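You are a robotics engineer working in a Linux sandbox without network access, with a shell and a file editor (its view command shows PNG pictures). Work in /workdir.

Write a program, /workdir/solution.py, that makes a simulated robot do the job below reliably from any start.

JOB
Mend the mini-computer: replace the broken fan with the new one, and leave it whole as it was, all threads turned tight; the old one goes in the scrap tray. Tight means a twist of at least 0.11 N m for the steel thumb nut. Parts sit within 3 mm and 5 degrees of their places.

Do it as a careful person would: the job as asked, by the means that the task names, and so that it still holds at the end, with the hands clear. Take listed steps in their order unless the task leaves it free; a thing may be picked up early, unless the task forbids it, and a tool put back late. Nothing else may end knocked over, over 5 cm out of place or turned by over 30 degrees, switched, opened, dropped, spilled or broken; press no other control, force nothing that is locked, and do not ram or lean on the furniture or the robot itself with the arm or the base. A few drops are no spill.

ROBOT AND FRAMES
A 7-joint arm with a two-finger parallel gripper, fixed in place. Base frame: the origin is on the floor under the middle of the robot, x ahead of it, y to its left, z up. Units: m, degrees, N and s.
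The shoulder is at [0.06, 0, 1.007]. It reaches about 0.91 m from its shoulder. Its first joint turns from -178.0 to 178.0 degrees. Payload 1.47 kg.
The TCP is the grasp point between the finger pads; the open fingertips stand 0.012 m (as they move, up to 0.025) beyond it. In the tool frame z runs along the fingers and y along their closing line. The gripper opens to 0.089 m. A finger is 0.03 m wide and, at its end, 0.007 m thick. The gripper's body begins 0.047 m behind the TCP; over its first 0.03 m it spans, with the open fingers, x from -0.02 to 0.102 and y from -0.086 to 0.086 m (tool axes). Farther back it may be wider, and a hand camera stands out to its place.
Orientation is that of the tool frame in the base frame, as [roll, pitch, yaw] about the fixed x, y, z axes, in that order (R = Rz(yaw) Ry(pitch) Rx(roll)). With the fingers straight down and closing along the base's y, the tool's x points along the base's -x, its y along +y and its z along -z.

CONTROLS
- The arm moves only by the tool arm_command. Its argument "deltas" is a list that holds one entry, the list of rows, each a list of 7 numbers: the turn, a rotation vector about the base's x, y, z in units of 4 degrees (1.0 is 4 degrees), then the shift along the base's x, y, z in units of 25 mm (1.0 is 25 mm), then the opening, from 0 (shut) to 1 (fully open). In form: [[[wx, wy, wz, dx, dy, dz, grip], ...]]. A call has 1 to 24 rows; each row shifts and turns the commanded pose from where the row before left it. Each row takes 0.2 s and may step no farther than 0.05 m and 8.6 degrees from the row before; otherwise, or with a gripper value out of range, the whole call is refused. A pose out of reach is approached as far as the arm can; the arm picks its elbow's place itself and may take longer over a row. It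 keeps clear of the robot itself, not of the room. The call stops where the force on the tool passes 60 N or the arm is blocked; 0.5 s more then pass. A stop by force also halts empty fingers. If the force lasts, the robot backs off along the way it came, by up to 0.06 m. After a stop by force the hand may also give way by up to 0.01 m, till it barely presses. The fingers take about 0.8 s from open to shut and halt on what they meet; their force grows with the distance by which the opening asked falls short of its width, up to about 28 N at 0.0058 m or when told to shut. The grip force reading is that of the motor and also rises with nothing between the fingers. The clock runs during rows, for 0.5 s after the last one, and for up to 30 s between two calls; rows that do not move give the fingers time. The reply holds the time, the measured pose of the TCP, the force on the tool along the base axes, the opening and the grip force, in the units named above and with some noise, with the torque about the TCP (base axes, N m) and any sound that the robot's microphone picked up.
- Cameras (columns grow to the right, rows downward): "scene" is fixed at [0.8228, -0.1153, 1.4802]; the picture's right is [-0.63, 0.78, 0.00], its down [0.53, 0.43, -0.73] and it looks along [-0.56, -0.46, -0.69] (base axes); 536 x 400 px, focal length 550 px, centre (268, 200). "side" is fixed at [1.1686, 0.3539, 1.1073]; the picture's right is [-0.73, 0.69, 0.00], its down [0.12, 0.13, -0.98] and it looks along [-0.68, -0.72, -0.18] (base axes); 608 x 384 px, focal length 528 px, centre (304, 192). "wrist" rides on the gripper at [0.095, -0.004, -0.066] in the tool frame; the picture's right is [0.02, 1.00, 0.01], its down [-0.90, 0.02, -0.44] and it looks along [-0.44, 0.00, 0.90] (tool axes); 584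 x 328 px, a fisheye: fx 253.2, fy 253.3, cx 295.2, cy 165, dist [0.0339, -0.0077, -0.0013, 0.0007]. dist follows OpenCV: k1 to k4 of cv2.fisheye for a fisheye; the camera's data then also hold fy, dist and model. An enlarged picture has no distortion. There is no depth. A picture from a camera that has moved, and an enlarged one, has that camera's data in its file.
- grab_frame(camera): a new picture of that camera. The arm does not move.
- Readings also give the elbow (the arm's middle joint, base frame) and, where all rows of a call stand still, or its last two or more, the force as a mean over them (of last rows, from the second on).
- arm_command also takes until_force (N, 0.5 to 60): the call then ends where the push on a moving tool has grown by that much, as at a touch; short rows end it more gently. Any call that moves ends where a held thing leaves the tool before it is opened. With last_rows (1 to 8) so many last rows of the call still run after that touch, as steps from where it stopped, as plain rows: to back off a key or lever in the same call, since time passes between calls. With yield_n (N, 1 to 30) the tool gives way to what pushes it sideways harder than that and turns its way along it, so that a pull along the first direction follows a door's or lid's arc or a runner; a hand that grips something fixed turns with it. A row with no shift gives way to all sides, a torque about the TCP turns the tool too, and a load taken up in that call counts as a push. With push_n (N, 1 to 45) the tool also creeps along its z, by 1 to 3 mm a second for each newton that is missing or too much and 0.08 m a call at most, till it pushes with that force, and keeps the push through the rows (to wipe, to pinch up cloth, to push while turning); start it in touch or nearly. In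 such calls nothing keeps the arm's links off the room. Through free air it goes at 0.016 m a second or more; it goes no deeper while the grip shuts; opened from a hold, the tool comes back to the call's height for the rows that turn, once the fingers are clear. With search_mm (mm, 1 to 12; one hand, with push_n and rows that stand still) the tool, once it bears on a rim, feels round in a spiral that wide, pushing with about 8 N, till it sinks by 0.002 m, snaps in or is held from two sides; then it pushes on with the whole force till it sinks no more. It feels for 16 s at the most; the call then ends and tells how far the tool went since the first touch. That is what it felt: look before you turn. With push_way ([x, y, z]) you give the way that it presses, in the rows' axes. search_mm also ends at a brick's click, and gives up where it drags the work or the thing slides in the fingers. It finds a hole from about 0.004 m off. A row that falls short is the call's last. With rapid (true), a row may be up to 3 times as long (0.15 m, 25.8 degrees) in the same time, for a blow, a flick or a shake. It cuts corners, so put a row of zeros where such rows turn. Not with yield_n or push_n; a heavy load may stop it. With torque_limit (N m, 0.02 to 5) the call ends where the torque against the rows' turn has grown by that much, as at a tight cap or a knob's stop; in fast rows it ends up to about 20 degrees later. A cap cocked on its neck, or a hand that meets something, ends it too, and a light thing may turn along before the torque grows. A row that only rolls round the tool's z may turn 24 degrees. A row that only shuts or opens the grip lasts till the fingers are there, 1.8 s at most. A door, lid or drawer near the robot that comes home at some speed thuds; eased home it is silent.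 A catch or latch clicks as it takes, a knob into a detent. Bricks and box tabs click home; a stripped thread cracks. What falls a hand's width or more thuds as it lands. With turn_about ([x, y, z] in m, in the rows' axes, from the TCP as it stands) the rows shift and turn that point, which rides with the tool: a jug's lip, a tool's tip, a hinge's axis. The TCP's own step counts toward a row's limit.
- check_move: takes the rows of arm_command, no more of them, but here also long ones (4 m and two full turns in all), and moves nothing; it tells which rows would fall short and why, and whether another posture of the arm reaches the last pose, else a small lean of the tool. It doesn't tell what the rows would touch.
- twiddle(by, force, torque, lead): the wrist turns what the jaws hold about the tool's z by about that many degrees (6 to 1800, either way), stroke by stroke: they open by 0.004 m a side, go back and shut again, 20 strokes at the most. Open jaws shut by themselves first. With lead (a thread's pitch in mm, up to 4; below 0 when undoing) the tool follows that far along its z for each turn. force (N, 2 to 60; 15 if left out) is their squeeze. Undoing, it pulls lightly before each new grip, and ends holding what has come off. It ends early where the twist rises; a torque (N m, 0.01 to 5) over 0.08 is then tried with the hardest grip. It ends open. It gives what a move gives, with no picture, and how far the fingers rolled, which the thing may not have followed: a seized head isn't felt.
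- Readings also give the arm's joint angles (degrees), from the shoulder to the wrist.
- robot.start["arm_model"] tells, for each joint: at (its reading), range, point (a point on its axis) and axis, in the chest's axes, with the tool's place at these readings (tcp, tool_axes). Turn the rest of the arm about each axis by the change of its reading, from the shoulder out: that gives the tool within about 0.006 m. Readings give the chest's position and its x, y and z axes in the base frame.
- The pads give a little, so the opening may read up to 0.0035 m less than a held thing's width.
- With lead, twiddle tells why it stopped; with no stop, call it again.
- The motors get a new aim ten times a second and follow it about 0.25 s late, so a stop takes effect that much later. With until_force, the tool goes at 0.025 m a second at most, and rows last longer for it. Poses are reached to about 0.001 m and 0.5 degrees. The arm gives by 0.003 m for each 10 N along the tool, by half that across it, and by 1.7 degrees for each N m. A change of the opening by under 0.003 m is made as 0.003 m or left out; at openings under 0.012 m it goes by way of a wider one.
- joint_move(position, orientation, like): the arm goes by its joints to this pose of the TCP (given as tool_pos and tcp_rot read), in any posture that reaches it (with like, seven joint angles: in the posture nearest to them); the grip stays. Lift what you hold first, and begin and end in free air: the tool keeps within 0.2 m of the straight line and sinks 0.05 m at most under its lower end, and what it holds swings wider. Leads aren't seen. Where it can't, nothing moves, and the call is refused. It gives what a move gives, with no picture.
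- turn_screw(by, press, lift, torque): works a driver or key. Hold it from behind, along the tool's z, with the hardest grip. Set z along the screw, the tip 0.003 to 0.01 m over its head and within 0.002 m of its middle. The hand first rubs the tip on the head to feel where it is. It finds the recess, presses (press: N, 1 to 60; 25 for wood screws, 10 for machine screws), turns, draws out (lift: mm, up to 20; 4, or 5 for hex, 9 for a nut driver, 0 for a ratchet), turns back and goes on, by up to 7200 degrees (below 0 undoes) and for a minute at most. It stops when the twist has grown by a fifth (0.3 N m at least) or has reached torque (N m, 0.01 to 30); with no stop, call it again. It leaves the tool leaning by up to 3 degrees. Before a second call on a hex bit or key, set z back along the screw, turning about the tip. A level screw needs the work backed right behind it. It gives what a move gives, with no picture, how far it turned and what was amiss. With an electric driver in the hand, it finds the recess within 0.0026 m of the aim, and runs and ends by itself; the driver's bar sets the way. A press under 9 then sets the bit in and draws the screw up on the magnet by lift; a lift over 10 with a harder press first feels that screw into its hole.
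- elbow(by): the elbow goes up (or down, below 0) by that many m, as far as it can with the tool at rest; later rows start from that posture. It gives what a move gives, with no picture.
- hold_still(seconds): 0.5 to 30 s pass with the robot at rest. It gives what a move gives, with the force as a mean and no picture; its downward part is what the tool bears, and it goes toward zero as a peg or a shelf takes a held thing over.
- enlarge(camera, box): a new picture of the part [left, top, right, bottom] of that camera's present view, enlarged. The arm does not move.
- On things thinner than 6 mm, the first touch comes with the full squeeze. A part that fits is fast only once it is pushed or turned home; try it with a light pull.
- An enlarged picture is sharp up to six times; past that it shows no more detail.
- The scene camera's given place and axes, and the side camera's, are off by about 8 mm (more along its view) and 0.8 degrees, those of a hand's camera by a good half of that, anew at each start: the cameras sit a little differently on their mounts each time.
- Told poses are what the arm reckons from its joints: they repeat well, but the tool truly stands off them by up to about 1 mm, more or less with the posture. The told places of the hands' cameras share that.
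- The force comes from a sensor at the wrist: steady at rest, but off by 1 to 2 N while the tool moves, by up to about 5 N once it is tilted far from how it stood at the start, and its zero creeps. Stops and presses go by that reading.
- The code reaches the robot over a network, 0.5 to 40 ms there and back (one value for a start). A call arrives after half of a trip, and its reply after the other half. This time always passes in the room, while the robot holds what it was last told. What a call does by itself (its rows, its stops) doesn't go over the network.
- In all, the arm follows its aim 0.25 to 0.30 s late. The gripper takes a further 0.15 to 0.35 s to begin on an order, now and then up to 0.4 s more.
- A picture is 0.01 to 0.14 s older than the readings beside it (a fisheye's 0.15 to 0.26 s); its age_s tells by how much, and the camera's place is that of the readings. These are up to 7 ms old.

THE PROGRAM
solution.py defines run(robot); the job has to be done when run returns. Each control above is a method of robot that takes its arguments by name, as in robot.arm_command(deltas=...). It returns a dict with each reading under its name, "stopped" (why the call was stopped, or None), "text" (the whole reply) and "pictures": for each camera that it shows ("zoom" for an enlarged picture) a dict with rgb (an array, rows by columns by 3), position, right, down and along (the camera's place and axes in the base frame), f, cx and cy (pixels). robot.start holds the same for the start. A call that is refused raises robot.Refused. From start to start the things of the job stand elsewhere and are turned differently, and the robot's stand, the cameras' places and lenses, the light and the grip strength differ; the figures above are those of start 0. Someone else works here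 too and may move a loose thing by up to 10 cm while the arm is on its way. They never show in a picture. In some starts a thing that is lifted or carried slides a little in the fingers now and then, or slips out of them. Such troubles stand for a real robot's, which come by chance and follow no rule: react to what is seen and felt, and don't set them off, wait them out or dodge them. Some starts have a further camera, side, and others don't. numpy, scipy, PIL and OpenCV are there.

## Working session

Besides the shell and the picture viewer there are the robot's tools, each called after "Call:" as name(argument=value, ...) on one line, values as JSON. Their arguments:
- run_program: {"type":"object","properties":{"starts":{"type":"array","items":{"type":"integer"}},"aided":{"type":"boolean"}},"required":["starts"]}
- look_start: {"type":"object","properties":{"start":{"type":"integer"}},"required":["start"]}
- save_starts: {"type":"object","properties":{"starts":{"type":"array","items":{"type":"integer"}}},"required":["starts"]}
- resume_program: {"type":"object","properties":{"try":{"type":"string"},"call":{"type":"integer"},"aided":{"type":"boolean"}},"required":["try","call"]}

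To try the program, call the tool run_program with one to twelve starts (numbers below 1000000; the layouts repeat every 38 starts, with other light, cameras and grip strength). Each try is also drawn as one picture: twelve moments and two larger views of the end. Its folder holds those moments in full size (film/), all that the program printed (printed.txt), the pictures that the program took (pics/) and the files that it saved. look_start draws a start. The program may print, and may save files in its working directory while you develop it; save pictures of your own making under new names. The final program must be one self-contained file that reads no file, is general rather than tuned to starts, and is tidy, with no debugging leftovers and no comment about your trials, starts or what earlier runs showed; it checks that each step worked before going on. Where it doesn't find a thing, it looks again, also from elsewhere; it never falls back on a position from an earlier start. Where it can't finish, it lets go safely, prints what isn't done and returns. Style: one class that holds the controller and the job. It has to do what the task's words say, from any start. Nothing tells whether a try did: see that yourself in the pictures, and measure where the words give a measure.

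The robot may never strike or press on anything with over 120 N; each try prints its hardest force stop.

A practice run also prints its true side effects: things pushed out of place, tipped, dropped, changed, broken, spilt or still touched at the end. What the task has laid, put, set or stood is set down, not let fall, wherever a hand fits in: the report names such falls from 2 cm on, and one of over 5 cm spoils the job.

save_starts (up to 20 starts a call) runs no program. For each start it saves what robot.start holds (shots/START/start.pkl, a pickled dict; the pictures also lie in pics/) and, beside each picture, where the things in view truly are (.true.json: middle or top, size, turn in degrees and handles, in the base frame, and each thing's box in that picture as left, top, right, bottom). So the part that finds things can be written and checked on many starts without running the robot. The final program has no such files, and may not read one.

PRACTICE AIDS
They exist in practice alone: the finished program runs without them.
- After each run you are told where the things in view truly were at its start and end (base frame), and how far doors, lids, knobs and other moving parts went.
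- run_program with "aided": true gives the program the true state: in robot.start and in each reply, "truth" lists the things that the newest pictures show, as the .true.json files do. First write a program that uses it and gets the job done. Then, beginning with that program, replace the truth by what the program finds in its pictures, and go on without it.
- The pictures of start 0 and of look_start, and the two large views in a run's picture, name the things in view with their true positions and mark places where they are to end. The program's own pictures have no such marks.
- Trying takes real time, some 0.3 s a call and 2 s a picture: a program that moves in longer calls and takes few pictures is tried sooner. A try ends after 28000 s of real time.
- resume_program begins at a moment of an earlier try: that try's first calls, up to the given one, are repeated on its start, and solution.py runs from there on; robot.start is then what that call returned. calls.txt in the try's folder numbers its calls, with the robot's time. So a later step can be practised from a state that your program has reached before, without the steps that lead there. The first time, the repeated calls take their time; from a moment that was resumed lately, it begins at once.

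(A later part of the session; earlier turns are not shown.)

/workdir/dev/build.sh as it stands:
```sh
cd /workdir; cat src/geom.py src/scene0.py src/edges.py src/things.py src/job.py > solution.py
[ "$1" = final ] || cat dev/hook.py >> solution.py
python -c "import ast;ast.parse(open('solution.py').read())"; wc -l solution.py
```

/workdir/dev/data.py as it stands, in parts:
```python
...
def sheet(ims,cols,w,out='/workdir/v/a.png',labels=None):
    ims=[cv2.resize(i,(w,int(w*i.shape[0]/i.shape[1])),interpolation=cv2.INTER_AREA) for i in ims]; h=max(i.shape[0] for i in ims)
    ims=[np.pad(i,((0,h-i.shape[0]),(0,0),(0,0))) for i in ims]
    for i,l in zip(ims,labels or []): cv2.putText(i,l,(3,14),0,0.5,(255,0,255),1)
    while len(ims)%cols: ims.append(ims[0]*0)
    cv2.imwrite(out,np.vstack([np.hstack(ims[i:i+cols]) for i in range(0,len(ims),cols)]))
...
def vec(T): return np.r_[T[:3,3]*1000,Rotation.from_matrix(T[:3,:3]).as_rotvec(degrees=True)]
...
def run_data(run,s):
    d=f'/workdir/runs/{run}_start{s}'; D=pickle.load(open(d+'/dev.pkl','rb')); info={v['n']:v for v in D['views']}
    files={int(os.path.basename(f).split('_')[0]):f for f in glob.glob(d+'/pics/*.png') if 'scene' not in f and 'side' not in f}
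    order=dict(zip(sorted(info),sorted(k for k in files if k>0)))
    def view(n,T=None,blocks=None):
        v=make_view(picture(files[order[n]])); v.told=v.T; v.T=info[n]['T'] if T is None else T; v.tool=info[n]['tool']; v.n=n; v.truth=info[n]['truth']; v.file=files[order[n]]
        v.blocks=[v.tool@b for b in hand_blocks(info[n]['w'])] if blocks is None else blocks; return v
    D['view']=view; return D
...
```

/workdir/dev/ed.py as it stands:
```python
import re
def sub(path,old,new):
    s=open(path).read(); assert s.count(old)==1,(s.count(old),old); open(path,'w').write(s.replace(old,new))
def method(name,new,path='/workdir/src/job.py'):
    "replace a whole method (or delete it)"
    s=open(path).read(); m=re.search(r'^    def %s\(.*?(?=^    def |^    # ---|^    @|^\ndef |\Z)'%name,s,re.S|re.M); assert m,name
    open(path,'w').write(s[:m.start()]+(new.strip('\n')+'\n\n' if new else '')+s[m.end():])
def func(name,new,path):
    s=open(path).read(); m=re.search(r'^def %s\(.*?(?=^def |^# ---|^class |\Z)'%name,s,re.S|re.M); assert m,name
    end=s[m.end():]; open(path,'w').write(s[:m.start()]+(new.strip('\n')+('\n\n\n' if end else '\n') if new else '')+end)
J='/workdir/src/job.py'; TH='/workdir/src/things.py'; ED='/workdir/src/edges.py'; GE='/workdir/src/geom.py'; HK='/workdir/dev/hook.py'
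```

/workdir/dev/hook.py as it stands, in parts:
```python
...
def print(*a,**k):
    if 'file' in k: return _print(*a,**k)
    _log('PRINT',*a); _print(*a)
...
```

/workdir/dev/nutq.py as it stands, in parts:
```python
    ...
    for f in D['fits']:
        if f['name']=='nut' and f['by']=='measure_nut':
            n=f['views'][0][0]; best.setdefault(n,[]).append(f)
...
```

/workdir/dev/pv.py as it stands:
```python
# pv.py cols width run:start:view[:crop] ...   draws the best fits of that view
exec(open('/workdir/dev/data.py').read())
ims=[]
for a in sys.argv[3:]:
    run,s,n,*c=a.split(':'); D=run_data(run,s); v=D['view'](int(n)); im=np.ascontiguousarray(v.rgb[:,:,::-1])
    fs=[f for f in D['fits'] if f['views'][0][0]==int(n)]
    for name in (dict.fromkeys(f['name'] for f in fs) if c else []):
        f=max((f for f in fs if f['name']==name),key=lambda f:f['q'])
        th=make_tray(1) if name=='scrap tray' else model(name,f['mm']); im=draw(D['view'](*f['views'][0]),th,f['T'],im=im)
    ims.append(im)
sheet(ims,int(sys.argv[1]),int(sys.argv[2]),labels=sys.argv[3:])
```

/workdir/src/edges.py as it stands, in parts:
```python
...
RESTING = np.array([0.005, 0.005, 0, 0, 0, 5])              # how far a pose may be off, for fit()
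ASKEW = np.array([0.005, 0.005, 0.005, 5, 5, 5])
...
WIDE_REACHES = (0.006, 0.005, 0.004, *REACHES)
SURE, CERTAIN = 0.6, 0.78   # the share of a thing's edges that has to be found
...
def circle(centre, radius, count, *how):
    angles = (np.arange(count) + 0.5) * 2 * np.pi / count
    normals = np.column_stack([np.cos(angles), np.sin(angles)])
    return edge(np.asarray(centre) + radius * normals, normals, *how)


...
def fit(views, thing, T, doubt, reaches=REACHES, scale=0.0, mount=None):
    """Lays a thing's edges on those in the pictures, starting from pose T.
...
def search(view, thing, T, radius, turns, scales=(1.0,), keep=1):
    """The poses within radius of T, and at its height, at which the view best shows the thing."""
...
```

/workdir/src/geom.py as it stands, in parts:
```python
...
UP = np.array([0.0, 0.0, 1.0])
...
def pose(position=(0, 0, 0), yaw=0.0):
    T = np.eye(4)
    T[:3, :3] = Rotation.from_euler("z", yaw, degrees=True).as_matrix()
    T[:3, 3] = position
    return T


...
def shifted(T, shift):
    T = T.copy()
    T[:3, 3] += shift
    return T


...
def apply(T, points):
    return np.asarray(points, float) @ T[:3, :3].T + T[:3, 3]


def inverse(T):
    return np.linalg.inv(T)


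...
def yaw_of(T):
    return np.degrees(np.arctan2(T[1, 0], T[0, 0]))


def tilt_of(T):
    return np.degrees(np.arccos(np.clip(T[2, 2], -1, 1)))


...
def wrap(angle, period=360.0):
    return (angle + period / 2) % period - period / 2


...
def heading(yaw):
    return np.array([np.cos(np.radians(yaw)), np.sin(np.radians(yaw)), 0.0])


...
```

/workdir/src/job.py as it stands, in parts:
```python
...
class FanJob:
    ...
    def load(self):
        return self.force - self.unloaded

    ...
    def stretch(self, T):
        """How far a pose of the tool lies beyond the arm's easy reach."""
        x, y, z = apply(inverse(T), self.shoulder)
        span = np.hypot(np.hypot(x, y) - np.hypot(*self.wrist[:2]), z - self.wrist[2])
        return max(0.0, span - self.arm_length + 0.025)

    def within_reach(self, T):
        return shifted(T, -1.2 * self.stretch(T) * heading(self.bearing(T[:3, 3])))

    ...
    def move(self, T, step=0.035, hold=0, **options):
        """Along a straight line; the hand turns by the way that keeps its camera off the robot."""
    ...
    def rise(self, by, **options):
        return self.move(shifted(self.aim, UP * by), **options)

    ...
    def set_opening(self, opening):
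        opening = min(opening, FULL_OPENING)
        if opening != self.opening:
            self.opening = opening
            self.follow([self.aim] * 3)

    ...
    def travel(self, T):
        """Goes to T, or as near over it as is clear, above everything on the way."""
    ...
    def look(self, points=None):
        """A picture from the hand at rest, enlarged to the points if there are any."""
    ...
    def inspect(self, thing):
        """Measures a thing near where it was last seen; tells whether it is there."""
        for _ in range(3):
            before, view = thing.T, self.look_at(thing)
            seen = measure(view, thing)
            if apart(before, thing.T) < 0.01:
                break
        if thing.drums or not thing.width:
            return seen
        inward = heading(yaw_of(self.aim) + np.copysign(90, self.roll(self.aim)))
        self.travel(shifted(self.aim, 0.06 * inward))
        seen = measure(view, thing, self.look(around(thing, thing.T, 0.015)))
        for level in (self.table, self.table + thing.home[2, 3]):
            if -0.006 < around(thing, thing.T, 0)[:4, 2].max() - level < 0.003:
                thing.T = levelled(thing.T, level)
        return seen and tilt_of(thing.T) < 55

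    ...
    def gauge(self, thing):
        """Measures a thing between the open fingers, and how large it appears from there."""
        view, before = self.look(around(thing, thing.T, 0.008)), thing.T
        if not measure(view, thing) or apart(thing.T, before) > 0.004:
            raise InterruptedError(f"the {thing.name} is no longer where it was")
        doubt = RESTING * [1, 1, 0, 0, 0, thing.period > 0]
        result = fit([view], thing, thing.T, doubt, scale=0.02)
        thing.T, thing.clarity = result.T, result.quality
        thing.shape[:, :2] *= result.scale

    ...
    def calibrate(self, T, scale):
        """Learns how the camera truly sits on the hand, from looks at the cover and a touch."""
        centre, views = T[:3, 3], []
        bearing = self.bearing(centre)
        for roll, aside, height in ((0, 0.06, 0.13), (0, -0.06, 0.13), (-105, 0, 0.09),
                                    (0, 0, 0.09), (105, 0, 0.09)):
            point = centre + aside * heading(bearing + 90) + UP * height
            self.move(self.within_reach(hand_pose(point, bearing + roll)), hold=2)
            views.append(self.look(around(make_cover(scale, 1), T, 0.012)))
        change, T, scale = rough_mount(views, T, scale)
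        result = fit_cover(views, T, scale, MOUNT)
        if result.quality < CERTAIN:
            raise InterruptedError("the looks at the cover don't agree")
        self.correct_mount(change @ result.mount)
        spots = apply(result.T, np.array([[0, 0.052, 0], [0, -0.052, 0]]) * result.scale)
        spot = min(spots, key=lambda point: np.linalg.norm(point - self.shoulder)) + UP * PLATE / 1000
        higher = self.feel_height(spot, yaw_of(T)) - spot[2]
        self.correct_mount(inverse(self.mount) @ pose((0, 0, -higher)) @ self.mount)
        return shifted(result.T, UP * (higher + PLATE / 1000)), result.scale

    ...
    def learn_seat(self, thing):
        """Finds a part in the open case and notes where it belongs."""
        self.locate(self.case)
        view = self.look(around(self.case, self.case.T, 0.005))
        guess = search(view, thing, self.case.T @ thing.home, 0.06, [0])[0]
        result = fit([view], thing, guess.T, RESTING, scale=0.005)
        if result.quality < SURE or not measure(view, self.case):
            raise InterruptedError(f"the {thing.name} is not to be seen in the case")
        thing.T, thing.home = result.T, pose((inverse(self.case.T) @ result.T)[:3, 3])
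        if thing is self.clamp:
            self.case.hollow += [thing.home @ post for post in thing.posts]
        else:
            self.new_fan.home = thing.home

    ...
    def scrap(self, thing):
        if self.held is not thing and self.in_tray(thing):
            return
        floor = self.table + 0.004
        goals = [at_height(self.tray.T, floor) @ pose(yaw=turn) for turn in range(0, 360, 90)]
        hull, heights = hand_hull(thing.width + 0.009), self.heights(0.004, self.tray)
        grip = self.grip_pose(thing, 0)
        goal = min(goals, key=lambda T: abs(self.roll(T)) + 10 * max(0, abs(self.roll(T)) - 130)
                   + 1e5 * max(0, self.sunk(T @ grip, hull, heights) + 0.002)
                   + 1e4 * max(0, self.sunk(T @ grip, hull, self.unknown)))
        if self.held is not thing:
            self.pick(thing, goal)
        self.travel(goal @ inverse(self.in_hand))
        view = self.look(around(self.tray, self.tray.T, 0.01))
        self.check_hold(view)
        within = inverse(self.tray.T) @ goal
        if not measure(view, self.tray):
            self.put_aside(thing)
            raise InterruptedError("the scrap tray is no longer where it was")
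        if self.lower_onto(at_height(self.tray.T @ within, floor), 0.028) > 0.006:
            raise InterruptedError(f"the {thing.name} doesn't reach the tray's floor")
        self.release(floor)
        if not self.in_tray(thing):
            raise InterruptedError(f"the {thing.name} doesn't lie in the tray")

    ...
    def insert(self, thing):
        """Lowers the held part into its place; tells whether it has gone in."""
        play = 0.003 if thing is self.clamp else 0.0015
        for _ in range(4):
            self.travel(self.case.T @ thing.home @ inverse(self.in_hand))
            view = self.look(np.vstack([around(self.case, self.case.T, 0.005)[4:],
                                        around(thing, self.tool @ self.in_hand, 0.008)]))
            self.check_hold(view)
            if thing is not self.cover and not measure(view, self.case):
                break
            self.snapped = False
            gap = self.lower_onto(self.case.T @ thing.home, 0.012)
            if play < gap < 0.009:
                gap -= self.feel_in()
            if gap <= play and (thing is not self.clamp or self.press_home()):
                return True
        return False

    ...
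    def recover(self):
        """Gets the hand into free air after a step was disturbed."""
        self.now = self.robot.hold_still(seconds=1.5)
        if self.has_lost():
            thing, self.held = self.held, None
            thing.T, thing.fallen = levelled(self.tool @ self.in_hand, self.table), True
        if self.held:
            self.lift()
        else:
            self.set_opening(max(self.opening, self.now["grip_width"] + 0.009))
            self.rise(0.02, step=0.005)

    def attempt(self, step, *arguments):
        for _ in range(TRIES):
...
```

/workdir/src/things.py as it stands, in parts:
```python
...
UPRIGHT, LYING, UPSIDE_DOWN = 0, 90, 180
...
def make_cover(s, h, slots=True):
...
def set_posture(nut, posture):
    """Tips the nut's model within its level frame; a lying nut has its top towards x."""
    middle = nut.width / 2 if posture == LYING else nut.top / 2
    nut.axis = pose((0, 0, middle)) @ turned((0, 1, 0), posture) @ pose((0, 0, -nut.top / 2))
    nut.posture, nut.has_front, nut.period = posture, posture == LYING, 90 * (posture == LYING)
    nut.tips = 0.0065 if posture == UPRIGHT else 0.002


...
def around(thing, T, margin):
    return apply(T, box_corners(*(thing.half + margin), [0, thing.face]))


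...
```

```bash
cd /workdir; cat dev/sum.py; cat dev/dl.sh
```

```text
# sum.py RUN.. : one line per try: snap force, twists, stereo errors, case drift
import sys,glob,re,numpy as np
for run in sys.argv[1:]:
  for d in sorted(glob.glob(f'/workdir/runs/{run}_*'),key=lambda d:int(d.split('start')[1])):
    L=open(d+'/log.txt').read().split('\n'); T='\n'.join(L)
    snap=[re.findall(r'\[([^\]]*)\] [\d.]+$',l)[0].split(',')[2] for l in L if '##' in l and 'snap' in l]
    snd=[l.split()[4] for l in L if '## ' in l and 'REACH' not in l and l.split()[4]!='None']
    tw=re.findall(r'turn_hard nut -> ([-\d.]+)',T)
    gaps=re.findall(r'= lower_onto \S+ \S+ \S+ \S+ \S+ ([\d.]+) -> ([-\d.]+)',T)
    st=[]
    for l in L:
        m=re.search(r'fit (\D+) \[\d+, \d+\] q([\d.]+) .* t([\d.]+)\) d .*TRUE d\[(.*?)\]',l)
        if m and m[1]!='nut' and float(m[3])>0: st.append((abs(float(m[4].split()[2])),float(m[3]),float(m[2]),m[1]))
    print(d.split('/')[-1],'snap',snap,snd,'tw',' '.join(t[1:4] for t in tw),'gaps',' '.join('%.0f'%(float(g)*1000) for a,g in gaps),'feel',T.count('= feel_in'),'find',T.count(' find '),'| dz',max(st)[::3] if st else '','t',max(s[1] for s in st) if st else '','q',min((s[2],s[3]) for s in st) if st else '')
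# dl.sh run start name nlines [occurrence]: log after a drop
awk -v n="${PAT:-DROP} $3" -v k=${5:-1} 'index($0,n) && !/PRINT|!!!/{c++} c>=k' /workdir/runs/$1_start$2/log.txt | grep -v -E "search |= wind|holds_fast|locate |release|recover|PRINT" | awk '{ if ($2=="fit") { key=$0; sub(/^[^[]*/,"",key); sub(/\].*/,"",key); q=$0; sub(/.* q/,"",q); q=q+0; if (key==last) { if (q>bq) {best=$0; bq=q} } else { if (best!="") print best; best=$0; bq=q; last=key } } else { if (best!="") print best; best=""; last=""; print } }' | sed -E 's/ +/ /g; s/\[ /[/g; s/ \]/]/g; s/\) d \[[^]]*\]/)/; s/ corr .*//; s/ t0\.0//g; s/-> None //; s/ dyaw/ dy/; s/ ff28//; s/InterruptedError//; s/ Tq\[[^]]*\]//; s/ err \[[^]]*\]//' | cut -c1-165 | head -$4
```

```bash
cd /workdir && cat > /tmp/e.py <<'EOF'
exec(open('/workdir/dev/ed.py').read())
sub(J,"views.append(self.look(around(make_cover(scale, 1), T, 0.012)))","views.append(self.look(around(make_cover(scale, 1), T, 0.02)))")
func('measure','''
def measure(views, thing):
    """Renews a resting thing's pose; tells whether it was found near the old one.

    A second view, from elsewhere, shows whether it lies askew or at another height.
    """
    if thing.drums:
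        return measure_nut(views, thing)
    step = np.degrees(1.5 * thing.cell / np.hypot(*thing.half))
    guess = search(views[0], thing, thing.T, thing.half[0], np.arange(-6, 7) * step)[0]
    stayed, strayed = (fit(views[:1], thing, T, RESTING, scale=0.005) for T in (thing.T, guess.T))
    result = stayed if stayed.found > 0.94 * strayed.found else strayed
    if len(views) > 1:
        result = fit(views, thing, result.T, ASKEW, WIDE_REACHES, scale=0.01)
    if result.quality >= thing.sure:
        thing.T = result.T
    return result.quality >= thing.sure
''',TH)
func('measure_nut','''
def measure_nut(views, nut):
    """The same for a nut, which may have fallen over."""
    options = [(nut.sure, nut.posture, nut.T)]
    for posture, turns in ((UPRIGHT, [0]), (LYING, range(0, 360, 10)), (UPSIDE_DOWN, [0])):
        set_posture(nut, posture)
        guess = search(views[0], nut, nut.T, 0.018, turns)[0]
        doubt = ASKEW * [1, 1, len(views) > 1, 0, 0, posture == LYING]
        result = fit(views, nut, guess.T, doubt, scale=0.01)
        options.append((result.quality - 0.08 * (posture != UPRIGHT), posture, result.T))
    merit, posture, nut.T = max(options, key=lambda option: option[0])
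    set_posture(nut, posture)
    return merit > nut.sure
''',TH)
sub(J,'''            seen = measure(view, thing)
''','''            seen = measure([view], thing)
''')
sub(J,'''        if thing.drums or not thing.width:
            return seen
''','''        if not thing.width:
            return seen
''')
sub(J,'''        self.travel(shifted(self.aim, 0.06 * inward))
        seen = measure(view, thing, self.look(around(thing, thing.T, 0.015)))
''','''        self.travel(shifted(self.aim, 0.06 * inward))
        seen = measure([view, self.look(around(thing, thing.T, 0.015))], thing)
''')
sub(J,"if not measure(view, thing) or apart","if not measure([view], thing) or apart")
sub(J,"result.quality < SURE or not measure(view, self.case)","result.quality < SURE or not measure([view], self.case)")
sub(J,"if not measure(view, self.tray)","if not measure([view], self.tray)")
sub(J,"self.cover and not measure(view, self.case)","self.cover and not measure([view], self.case)")
sub(J,'''            self.set_opening(max(self.opening, self.now["grip_width"] + 0.009))
            self.rise(0.02, step=0.005)
''','''            self.set_opening(max(self.opening, self.now["grip_width"] + 0.009))
            T = shifted(self.aim, UP * 0.02)
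            self.move(self.within_reach(T) if self.stretch(T) > 0.015 else T, step=0.005)
''')
EOF
python /tmp/e.py; grep -n "measure(" src/*.py | cut -c1-120; sh dev/build.sh; python dev/lint.py
```

```text
src/job.py:224:            seen = measure([view], thing)
src/job.py:231:        seen = measure([view, self.look(around(thing, thing.T, 0.015))], thing)
src/job.py:377:        if not measure([view], thing) or apart(thing.T, before) > 0.004:
src/job.py:825:        if result.quality < SURE or not measure([view], self.case):
src/job.py:856:        if not measure([view], self.tray):
src/job.py:895:            if thing is not self.cover and not measure([view], self.case):
src/things.py:120:def measure(views, thing):
1731 solution.py
no such attr set()
long lines [208, 558, 1077, 1169, 1183, 1223, 1495]
```

Call:
run_program(starts=[34,25], aided=true)

```text
start 34: the program ran to its end; ended at 2043 s after 1553 calls; force stops 1, the hardest at 93 N; side effects: none; picture: runs/033_start34/film.png
truly, at the start (base frame, m): new fan middle [0.129, -0.344, 0.749], turned -151.0 degrees; vented cover middle [0.345, -0.422, 0.807], turned -178.0 degrees; steel thumb nut middle [0.42, -0.358, 0.807], turned -178.0 degrees; steel thumb nut middle [0.27, -0.487, 0.807], turned -178.0 degrees; scrap top [0.107, -0.496, 0.746], turned 167.0 degrees; mini computer middle [0.345, -0.422, 0.772], turned -178.0 degrees; scrap tray middle [0.107, -0.496, 0.754], turned 167.0 degrees
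truly, at the end (base frame, m): new fan middle [0.367, -0.42, 0.77], turned -87.0 degrees; vented cover middle [0.344, -0.421, 0.807], turned -177.0 degrees; steel thumb nut middle [0.418, -0.356, 0.807], turned -159.0 degrees; steel thumb nut middle [0.252, -0.582, 0.751], turned -66.0 degrees; broken fan middle [0.107, -0.494, 0.753], turned 78.0 degrees; scrap top [0.107, -0.496, 0.746], turned 167.0 degrees; white plug middle [-0.085, -0.376, 0.748], turned -97.0 degrees; black plug middle [-0.155, -0.288, 0.748], turned -86.0 degrees; scrap tray middle [0.107, -0.496, 0.754], turned 167.0 degrees; mini computer middle [0.344, -0.421, 0.772], turned -177.0 degrees
Disturbed: stopped in row 2: the force on the tool passed its limit at 93 N (the readings are from after the stop); the commanded pose is now the measured one
Disturbed: stopped in row 3: the held thing left the tool; the commanded pose is now the measured one
Disturbed: the nut is no longer where it was
Disturbed: the nut is not to be seen
Disturbed: the nut is not to be seen
Disturbed: a pose is out of reach
Disturbed: a pose is out of reach
Disturbed: a pose is out of reach
Disturbed: a pose is out of reach
Disturbed: a pose is out of reach
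Not done: tightening the nuts, and all that comes after it.
t 2043.0 calls 1553

start 25: the program ran to its end; ended at 1203 s after 819 calls; force stops 0; side effects: none; picture: runs/033_start25/film.png
truly, at the start (base frame, m): new fan middle [0.243, -0.412, 0.781], turned 165.0 degrees; vented cover middle [0.387, -0.577, 0.846], turned 175.0 degrees; steel thumb nut middle [0.471, -0.52, 0.847], turned 175.0 degrees; steel thumb nut middle [0.302, -0.635, 0.847], turned 175.0 degrees; scrap top [0.181, -0.552, 0.777], turned -163.0 degrees; mini computer middle [0.387, -0.577, 0.807], turned 175.0 degrees; scrap tray middle [0.181, -0.552, 0.787], turned -163.0 degrees
truly, at the end (base frame, m): new fan middle [0.41, -0.578, 0.805], turned -94.0 degrees; vented cover middle [0.387, -0.577, 0.846], turned 175.0 degrees; steel thumb nut middle [0.471, -0.519, 0.847], turned -177.0 degrees; steel thumb nut middle [0.301, -0.633, 0.847], turned -144.0 degrees; broken fan middle [0.18, -0.551, 0.785], turned 108.0 degrees; scrap top [0.181, -0.552, 0.777], turned -163.0 degrees; leaflet middle [0.327, -0.813, 0.912], turned 165.0 degrees; mini computer middle [0.386, -0.576, 0.807], turned 176.0 degrees; scrap tray middle [0.181, -0.552, 0.787], turned -163.0 degrees
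Done.
t 1202.5 calls 819
```

```bash
cd /workdir && grep -n -E "##|PRINT" runs/033_start34/log.txt | cut -c1-260 | head -12; grep -B14 -A12 -m1 "passed its limit" runs/033_start34/log.txt | sed -E 's/ +/ /g; s/\) d \[[^]]*\]/)/' | cut -c1-200
```

```text
207: 522.0      ## 340 arm_command None stopped in row 2: the force on the tool passed its limit at 93 N (the readings are from after the stop); the commanded pose is now the measured one [0.1579, -0.6286, 0.7676] [-0.6, 0.0, 2.4] 0.0176
209: 522.9  PRINT Disturbed: stopped in row 2: the force on the tool passed its limit at 93 N (the readings are from after the stop); the commanded pose is now the measured one
271: 624.5     ## 424 arm_command pop None [0.3669, -0.4211, 0.8234] [0.4, -0.3, 0.4] 0.0123
395: 831.7    ## 584 arm_command snap None [0.3672, -0.4197, 0.8066] [-2.2, 2.7, 23.8] 0.0123
426: 881.4   ## 623 arm_command None stopped in row 3: the held thing left the tool; the commanded pose is now the measured one [0.5686, -0.4052, 0.8475] [0.6, -0.3, 0.7] 0.0
428: 882.6  PRINT Disturbed: stopped in row 3: the held thing left the tool; the commanded pose is now the measured one
638:1155.0    ## 787 arm_command None stopped in row 13: the torque grew by the amount asked; the commanded pose is now the measured one [0.4185, -0.3558, 0.8294] [-0.5, 1.0, 1.6] 0.0176
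677:1205.7  PRINT Disturbed: the nut is no longer where it was
976:1492.3  PRINT Disturbed: the nut is not to be seen
1265:1775.5  PRINT Disturbed: the nut is not to be seen
1461:1962.2    ## REACH 1491 [0.0128, -0.2338, 0.8139] [-179.9, -0.1, -89.5] [-29.7, -110.4, -76.4, 165.7, -82.1, 113.0, 44.6] ["out of reach, approached as far as the arm can: row 2 (row 2: the arm would meet the robot's body; short by 0.019 m and 0.0 degrees
1463:1963.9  PRINT Disturbed: a pose is out of reach
 497.1 = wind nut -216.0000 -> False tool (269.4 -487.1 832.9 y-174.7 t0.1) F[ 0.2 -0.4 0.4] Tq[0.07, 0.02, -0.01] w26.4 ff0
 500.6 = settle (269.9 -486.8 833.6 y-174.7 t0.0) -> None err [-0.31 -0.24 0.4 -0.09 -0.11 0.17] F[ 0.2 -0.52 0.59]
 502.3 = close_on nut -> None tool (269.6 -486.5 833.9 y-174.5 t0.1) F[0.02 0.45 0.77] Tq[0.14, 0.03, -0.01] w17.6 ff28
 505.5 = wind nut 216 0.0000 -> False tool (270.1 -486.5 834.3 y41.7 t0.1) F[-0.1 -0.1 2.2] Tq[0.09, 0.04, -0.02] w17.6 ff28
 510.9 = holds_fast -> False tool (269.9 -486.3 838.0 y41.5 t0.1) F[ 0.24 -0.32 0.23] Tq[0.08, 0.04, -0.02] w17.6 ff28
 510.9 = take_up nut -> None in_hand [ -0.25 0. -31.45 0. -0.1 0. ]
 510.9 put_aside nut 
 510.9 = parking_place cover -> (568.6 -405.8 741.8 y2.3 t0.0) corr [ 1.7 -7.48 -5.12 0.57 0.54 -0.06]
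 510.9 = parking_place nut (568.6 -405.8 743.3 y2.3 t89.9) -> (168.6 -629.8 741.8 y2.3 t0.0) corr [ 1.7 -7.48 -5.12 0.57 0.54 -0.06]
 517.1 fit nut [335] q0.06 n6 (172.7 -636.1 771.6 y4.2 t8.7) TRUE d[ 2.3 2.1 -1.6] dyaw -1.2 tilt 5
 517.1 fit nut [335] q0.09 n10 (173.0 -636.1 763.3 y4.5 t2.3) TRUE d[2. 2.1 6.7] dyaw -1.5 tilt 5
 517.1 fit nut [335] q0.17 n21 (171.4 -636.5 754.5 y4.6 t3.2) TRUE d[ 3.6 2.5 15.5] dyaw -1.6 tilt 5
 517.1 fit nut [335] q0.21 n27 (176.4 -635.4 755.6 y4.8 t6.7) TRUE d[-1.4 1.4 14.4] dyaw -1.8 tilt 5
 517.1 = check_hold view335 -> None in_hand [ -0.25 0. -31.45 0. -0.1 0. ]
 522.0 ## 340 arm_command None stopped in row 2: the force on the tool passed its limit at 93 N (the readings are from after the stop); the commanded pose is now the measured one [0.1579, -0.6286, 0.7
 522.9 !!! settle InterruptedError('stopped in row 2: the force on the tool passed its limit at 93 N (the readings are from after the stop); the commanded pose is now the measured one')
 522.9 PRINT Disturbed: stopped in row 2: the force on the tool passed its limit at 93 N (the readings are from after the stop); the commanded pose is now the measured one
 522.9 recover 
 527.9 = lift -> None tool (158.6 -628.9 783.6 y0.7 t2.5) F[ 0.37 -0.27 0.22] Tq[0.07, 0.04, -0.02] w17.6 ff28
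 527.9 remove_nut nut 
 527.9 put_aside nut 
 527.9 = parking_place cover -> (568.6 -405.8 741.8 y2.3 t0.0) corr [ 1.7 -7.48 -5.12 0.57 0.54 -0.06]
 527.9 = parking_place nut (568.6 -405.8 743.3 y2.3 t89.9) -> (168.6 -629.8 741.8 y2.3 t0.0) corr [ 1.7 -7.48 -5.12 0.57 0.54 -0.06]
 531.8 fit nut [347] q0.36 n42 (167.7 -629.7 755.0 y2.5 t3.2) TRUE d[ 1.3 -0.3 5. ] dyaw -1.5 tilt 2
 531.8 fit nut [347] q0.41 n49 (174.0 -629.2 752.3 y2.4 t8.2) TRUE d[-5. -0.8 7.7] dyaw -1.4 tilt 2
 531.8 fit nut [347] q0.53 n63 (174.0 -630.1 752.4 y2.4 t3.3) TRUE d[-5. 0.1 7.6] dyaw -1.4 tilt 2
 531.8 fit nut [347] q0.84 n99 (168.6 -630.2 760.4 y2.4 t0.5) TRUE d[ 0.4 0.2 -0.4] dyaw -1.4 tilt 2
```

View /workdir/runs/033_start34/film.png

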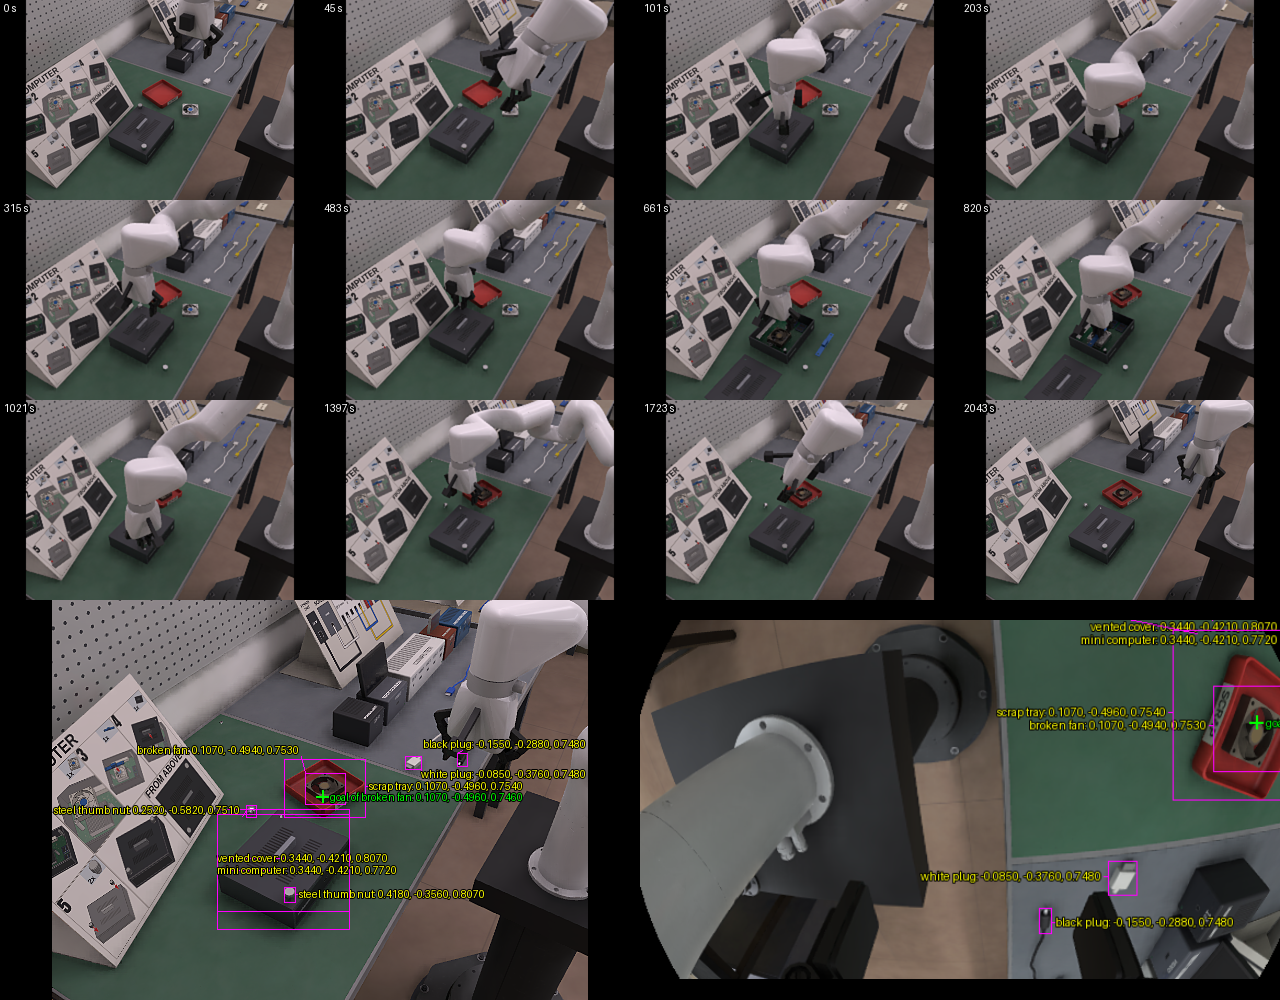

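```bash
cd /workdir && ls runs/033_start34 runs/033_start34/film; grep -n -E "^ *3(2[6-9]|3[0-9]|4[0-2])\b" runs/033_start34/calls.txt | cut -c1-250; python - <<'EOF'
exec(open('/workdir/dev/data.py').read())
D=run_data('033',34)
for n in (335,347):
    v=D['view'](n); print(n,vec(v.tool),tilt_of(v.tool),yaw_of(v.tool))
EOF
python dev/pv.py 2 500 033:34:335 033:34:347
```

```text
runs/033_start34:
calls.txt
dev.pkl
film
film.png
log.txt
pics
printed.txt
solution.py

runs/033_start34/film:
00_0s.png
01_45s.png
02_101s.png
03_203s.png
04_315s.png
05_483s.png
06_661s.png
07_820s.png
08_1021s.png
09_1397s.png
10_1723s.png
11_2043s.png
326:326 505.5 s arm_command
327:327 506.8 s arm_command
328:328 508.2 s arm_command
329:329 509.6 s arm_command
330:330 510.9 s arm_command
331:331 511.9 s arm_command
332:332 514.3 s arm_command
333:333 516.1 s arm_command
334:334 517.1 s hold_still
335:335 517.1 s enlarge
336:336 518.8 s arm_command
337:337 519.7 s arm_command
338:338 520.9 s arm_command
339:339 522.0 s arm_command
340:340 522.9 s arm_command
341:341 524.9 s hold_still
342:342 527.9 s arm_command
335 [ 173.74 -633.1   802.25  177.22    7.16    5.57] 175.5921741747039 4.712084402797887
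347 [ 169.21 -629.93  785.88 -179.63   -3.81    0.61] 179.4914924520352 2.4334697933103286
```

View /workdir/v/a.png

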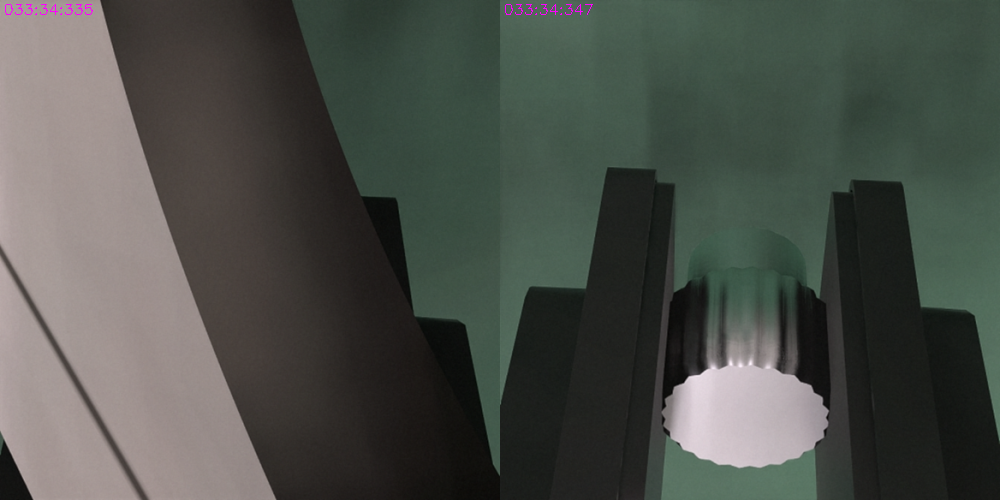

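```bash
cd /workdir && cat dev/maps.py; cat > dev/maps2.py <<'EOF'
# maps2.py cols run:start ...  mat / unknown maps with the parking places
exec(open('/workdir/dev/data.py').read()); import re
ims=[]
for a in sys.argv[2:]:
    run,s=a.split(':'); D=run_data(run,s); im=np.zeros((*D['mat'].shape,3),np.uint8)
    im[D['mat']]=(0,120,0); im[...,2]=np.where(D['unknown']>0,np.clip(60+D['unknown']*900,0,255),0)
    im=cv2.resize(im,None,fx=2,fy=2,interpolation=0); px=lambda p:tuple(np.rint((np.array(p[:2])-D['plan0'][:2])/0.002).astype(int)[::-1].tolist())
    for m in re.finditer(r'parking_place (\w+).*-> \(([-\d.]+) ([-\d.]+) \S+ y([-\d.]+)',open(f'/workdir/runs/{run}_start{s}/log.txt').read()):
        p=np.array([float(m[2]),float(m[3]),0])/1000; cv2.circle(im,px(p),3,(255,255,0),-1); cv2.line(im,px(p),px(p+0.107*heading(float(m[4]))),(255,255,0))
    for v in D['views']:
        for t in v['truth'] or []:
            if t['name']=='leaflet': L=t
    cv2.circle(im,px((0.06,0)),8,(255,255,255)); ims.append(im)
print(L); sheet(ims,int(sys.argv[1]),1200//int(sys.argv[1]),labels=sys.argv[2:])
EOF
python dev/maps2.py 4 033:34 033:25 030:4 030:6 030:9 030:15 030:18 030:19 030:20 030:21 027:16 027:31
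```

```text
exec(open('/workdir/dev/data.py').read())
ims=[];labs=[]
for a in sys.argv[1:]:
    run,s=a.split(':'); D=run_data(run,s); p0=D['plan0']; plan=plan_grid(p0+[0.52,0.52,0],260,0.002)
    vs=[v for v in (D['view'](i['n']) for i in D['views'][:12]) if v.dist is not None]
    im=np.zeros(plan.shape); w=np.zeros(plan.shape[:2])+1e-9
    for v in vs:
        px=project(v,plan); k=in_picture(v,px)*~hidden(v.T[:3,3],plan.reshape(-1,3),v.blocks).reshape(w.shape)/(0.01+np.linalg.norm((plan-v.T[:3,3])[...,:2],axis=-1))**8; im+=colours_at(v,px,0.8)*k[...,None]; w+=k
    im=np.ascontiguousarray((im/w[...,None])[:,:,::-1],np.uint8)
    m=cv2.resize(D['mat'].astype(np.uint8),im.shape[:2],interpolation=0); cv2.drawContours(im,cv2.findContours(m,1,1)[0],-1,(0,255,255),1)
    c=((np.array([0.06,0])-p0[:2])/0.002).astype(int)[::-1]
    for r in (0.36,0.67,0.74,0.80): cv2.circle(im,tuple(map(int,c)),int(r/0.002),(255,0,255),1)
    ims.append(im); labs.append(a)
sheet(ims,3,521,labels=labs)
{'name': 'leaflet', 'centre': [0.206, -0.934, 0.787], 'size': [0.395, 0.181, 0.249], 'yaw': 161.0, 'tilt': 0, 'foot_top_z': [0.662, 0.911]}
```

View /workdir/v/a.png

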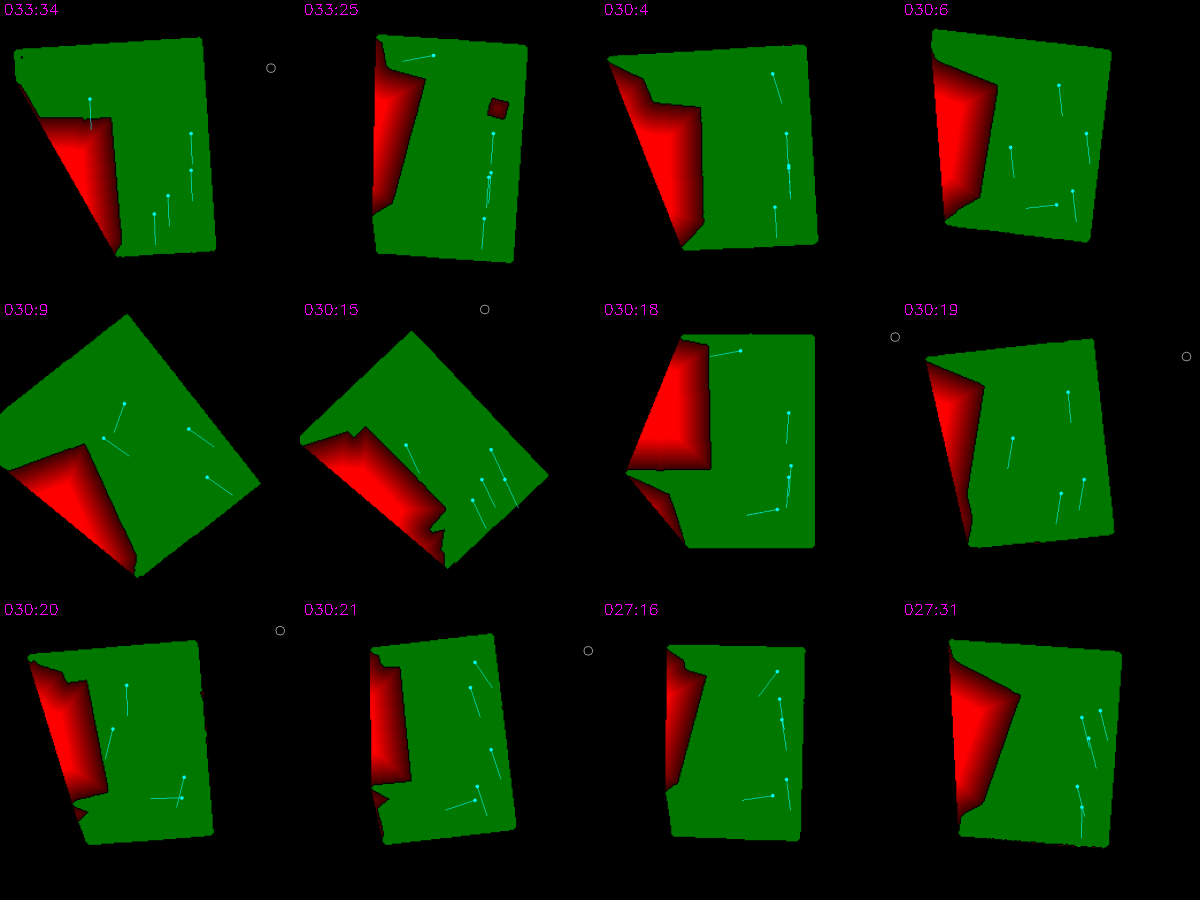

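```bash
cd /workdir && python - <<'EOF'
exec(open('/workdir/dev/data.py').read())
import collections
C=collections.defaultdict(list)
for s in range(38):
    tr={}
    for f in glob.glob(f'shots/{s}/pics/*.true.json'):
        d=json.load(open(f)); d=d if isinstance(d,list) else d['things']
        for t in d:
            if 'centre' in t: tr[t['name']]=t
    c=tr.get('mini computer')
    for n,t in tr.items(): C[n].append((round(np.linalg.norm(np.subtract(t['centre'],c['centre'])[:2]),2),round(t['size'][2],2),round(wrap(t['yaw']-c['yaw'],180))))
    if 'leaflet' in tr:
        L=tr['leaflet']; T=pose(L['centre'],L['yaw']); p=apply(inverse(T),c['centre'])
        print(s,'x%.2f/%.2f gap%.2f slope%.2f h%.2f;'%(p[0],L['size'][0]/2,abs(p[1])-L['size'][1]/2,L['size'][2]/L['size'][1],L['size'][2]),end=' ')
print()
for n,v in C.items(): print(n,len(v),'dist',min(x[0] for x in v),'h',max(x[1] for x in v),'yaw',min(x[2] for x in v),max(x[2] for x in v))
sheet([cv2.imread(glob.glob(f'shots/{s}/pics/*scene.png')[0]) for s in (4,9,15,18,20,25,16,31,2,7,11,36)],4,320,labels=list(map(str,(4,9,15,18,20,25,16,31,2,7,11,36))))
EOF
```

```text
5 x0.02/0.20 gap0.14 slope1.38 h0.25; Traceback (most recent call last):
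  File "<stdin>", line 11, in <module>
TypeError: 'NoneType' object is not subscriptable
```

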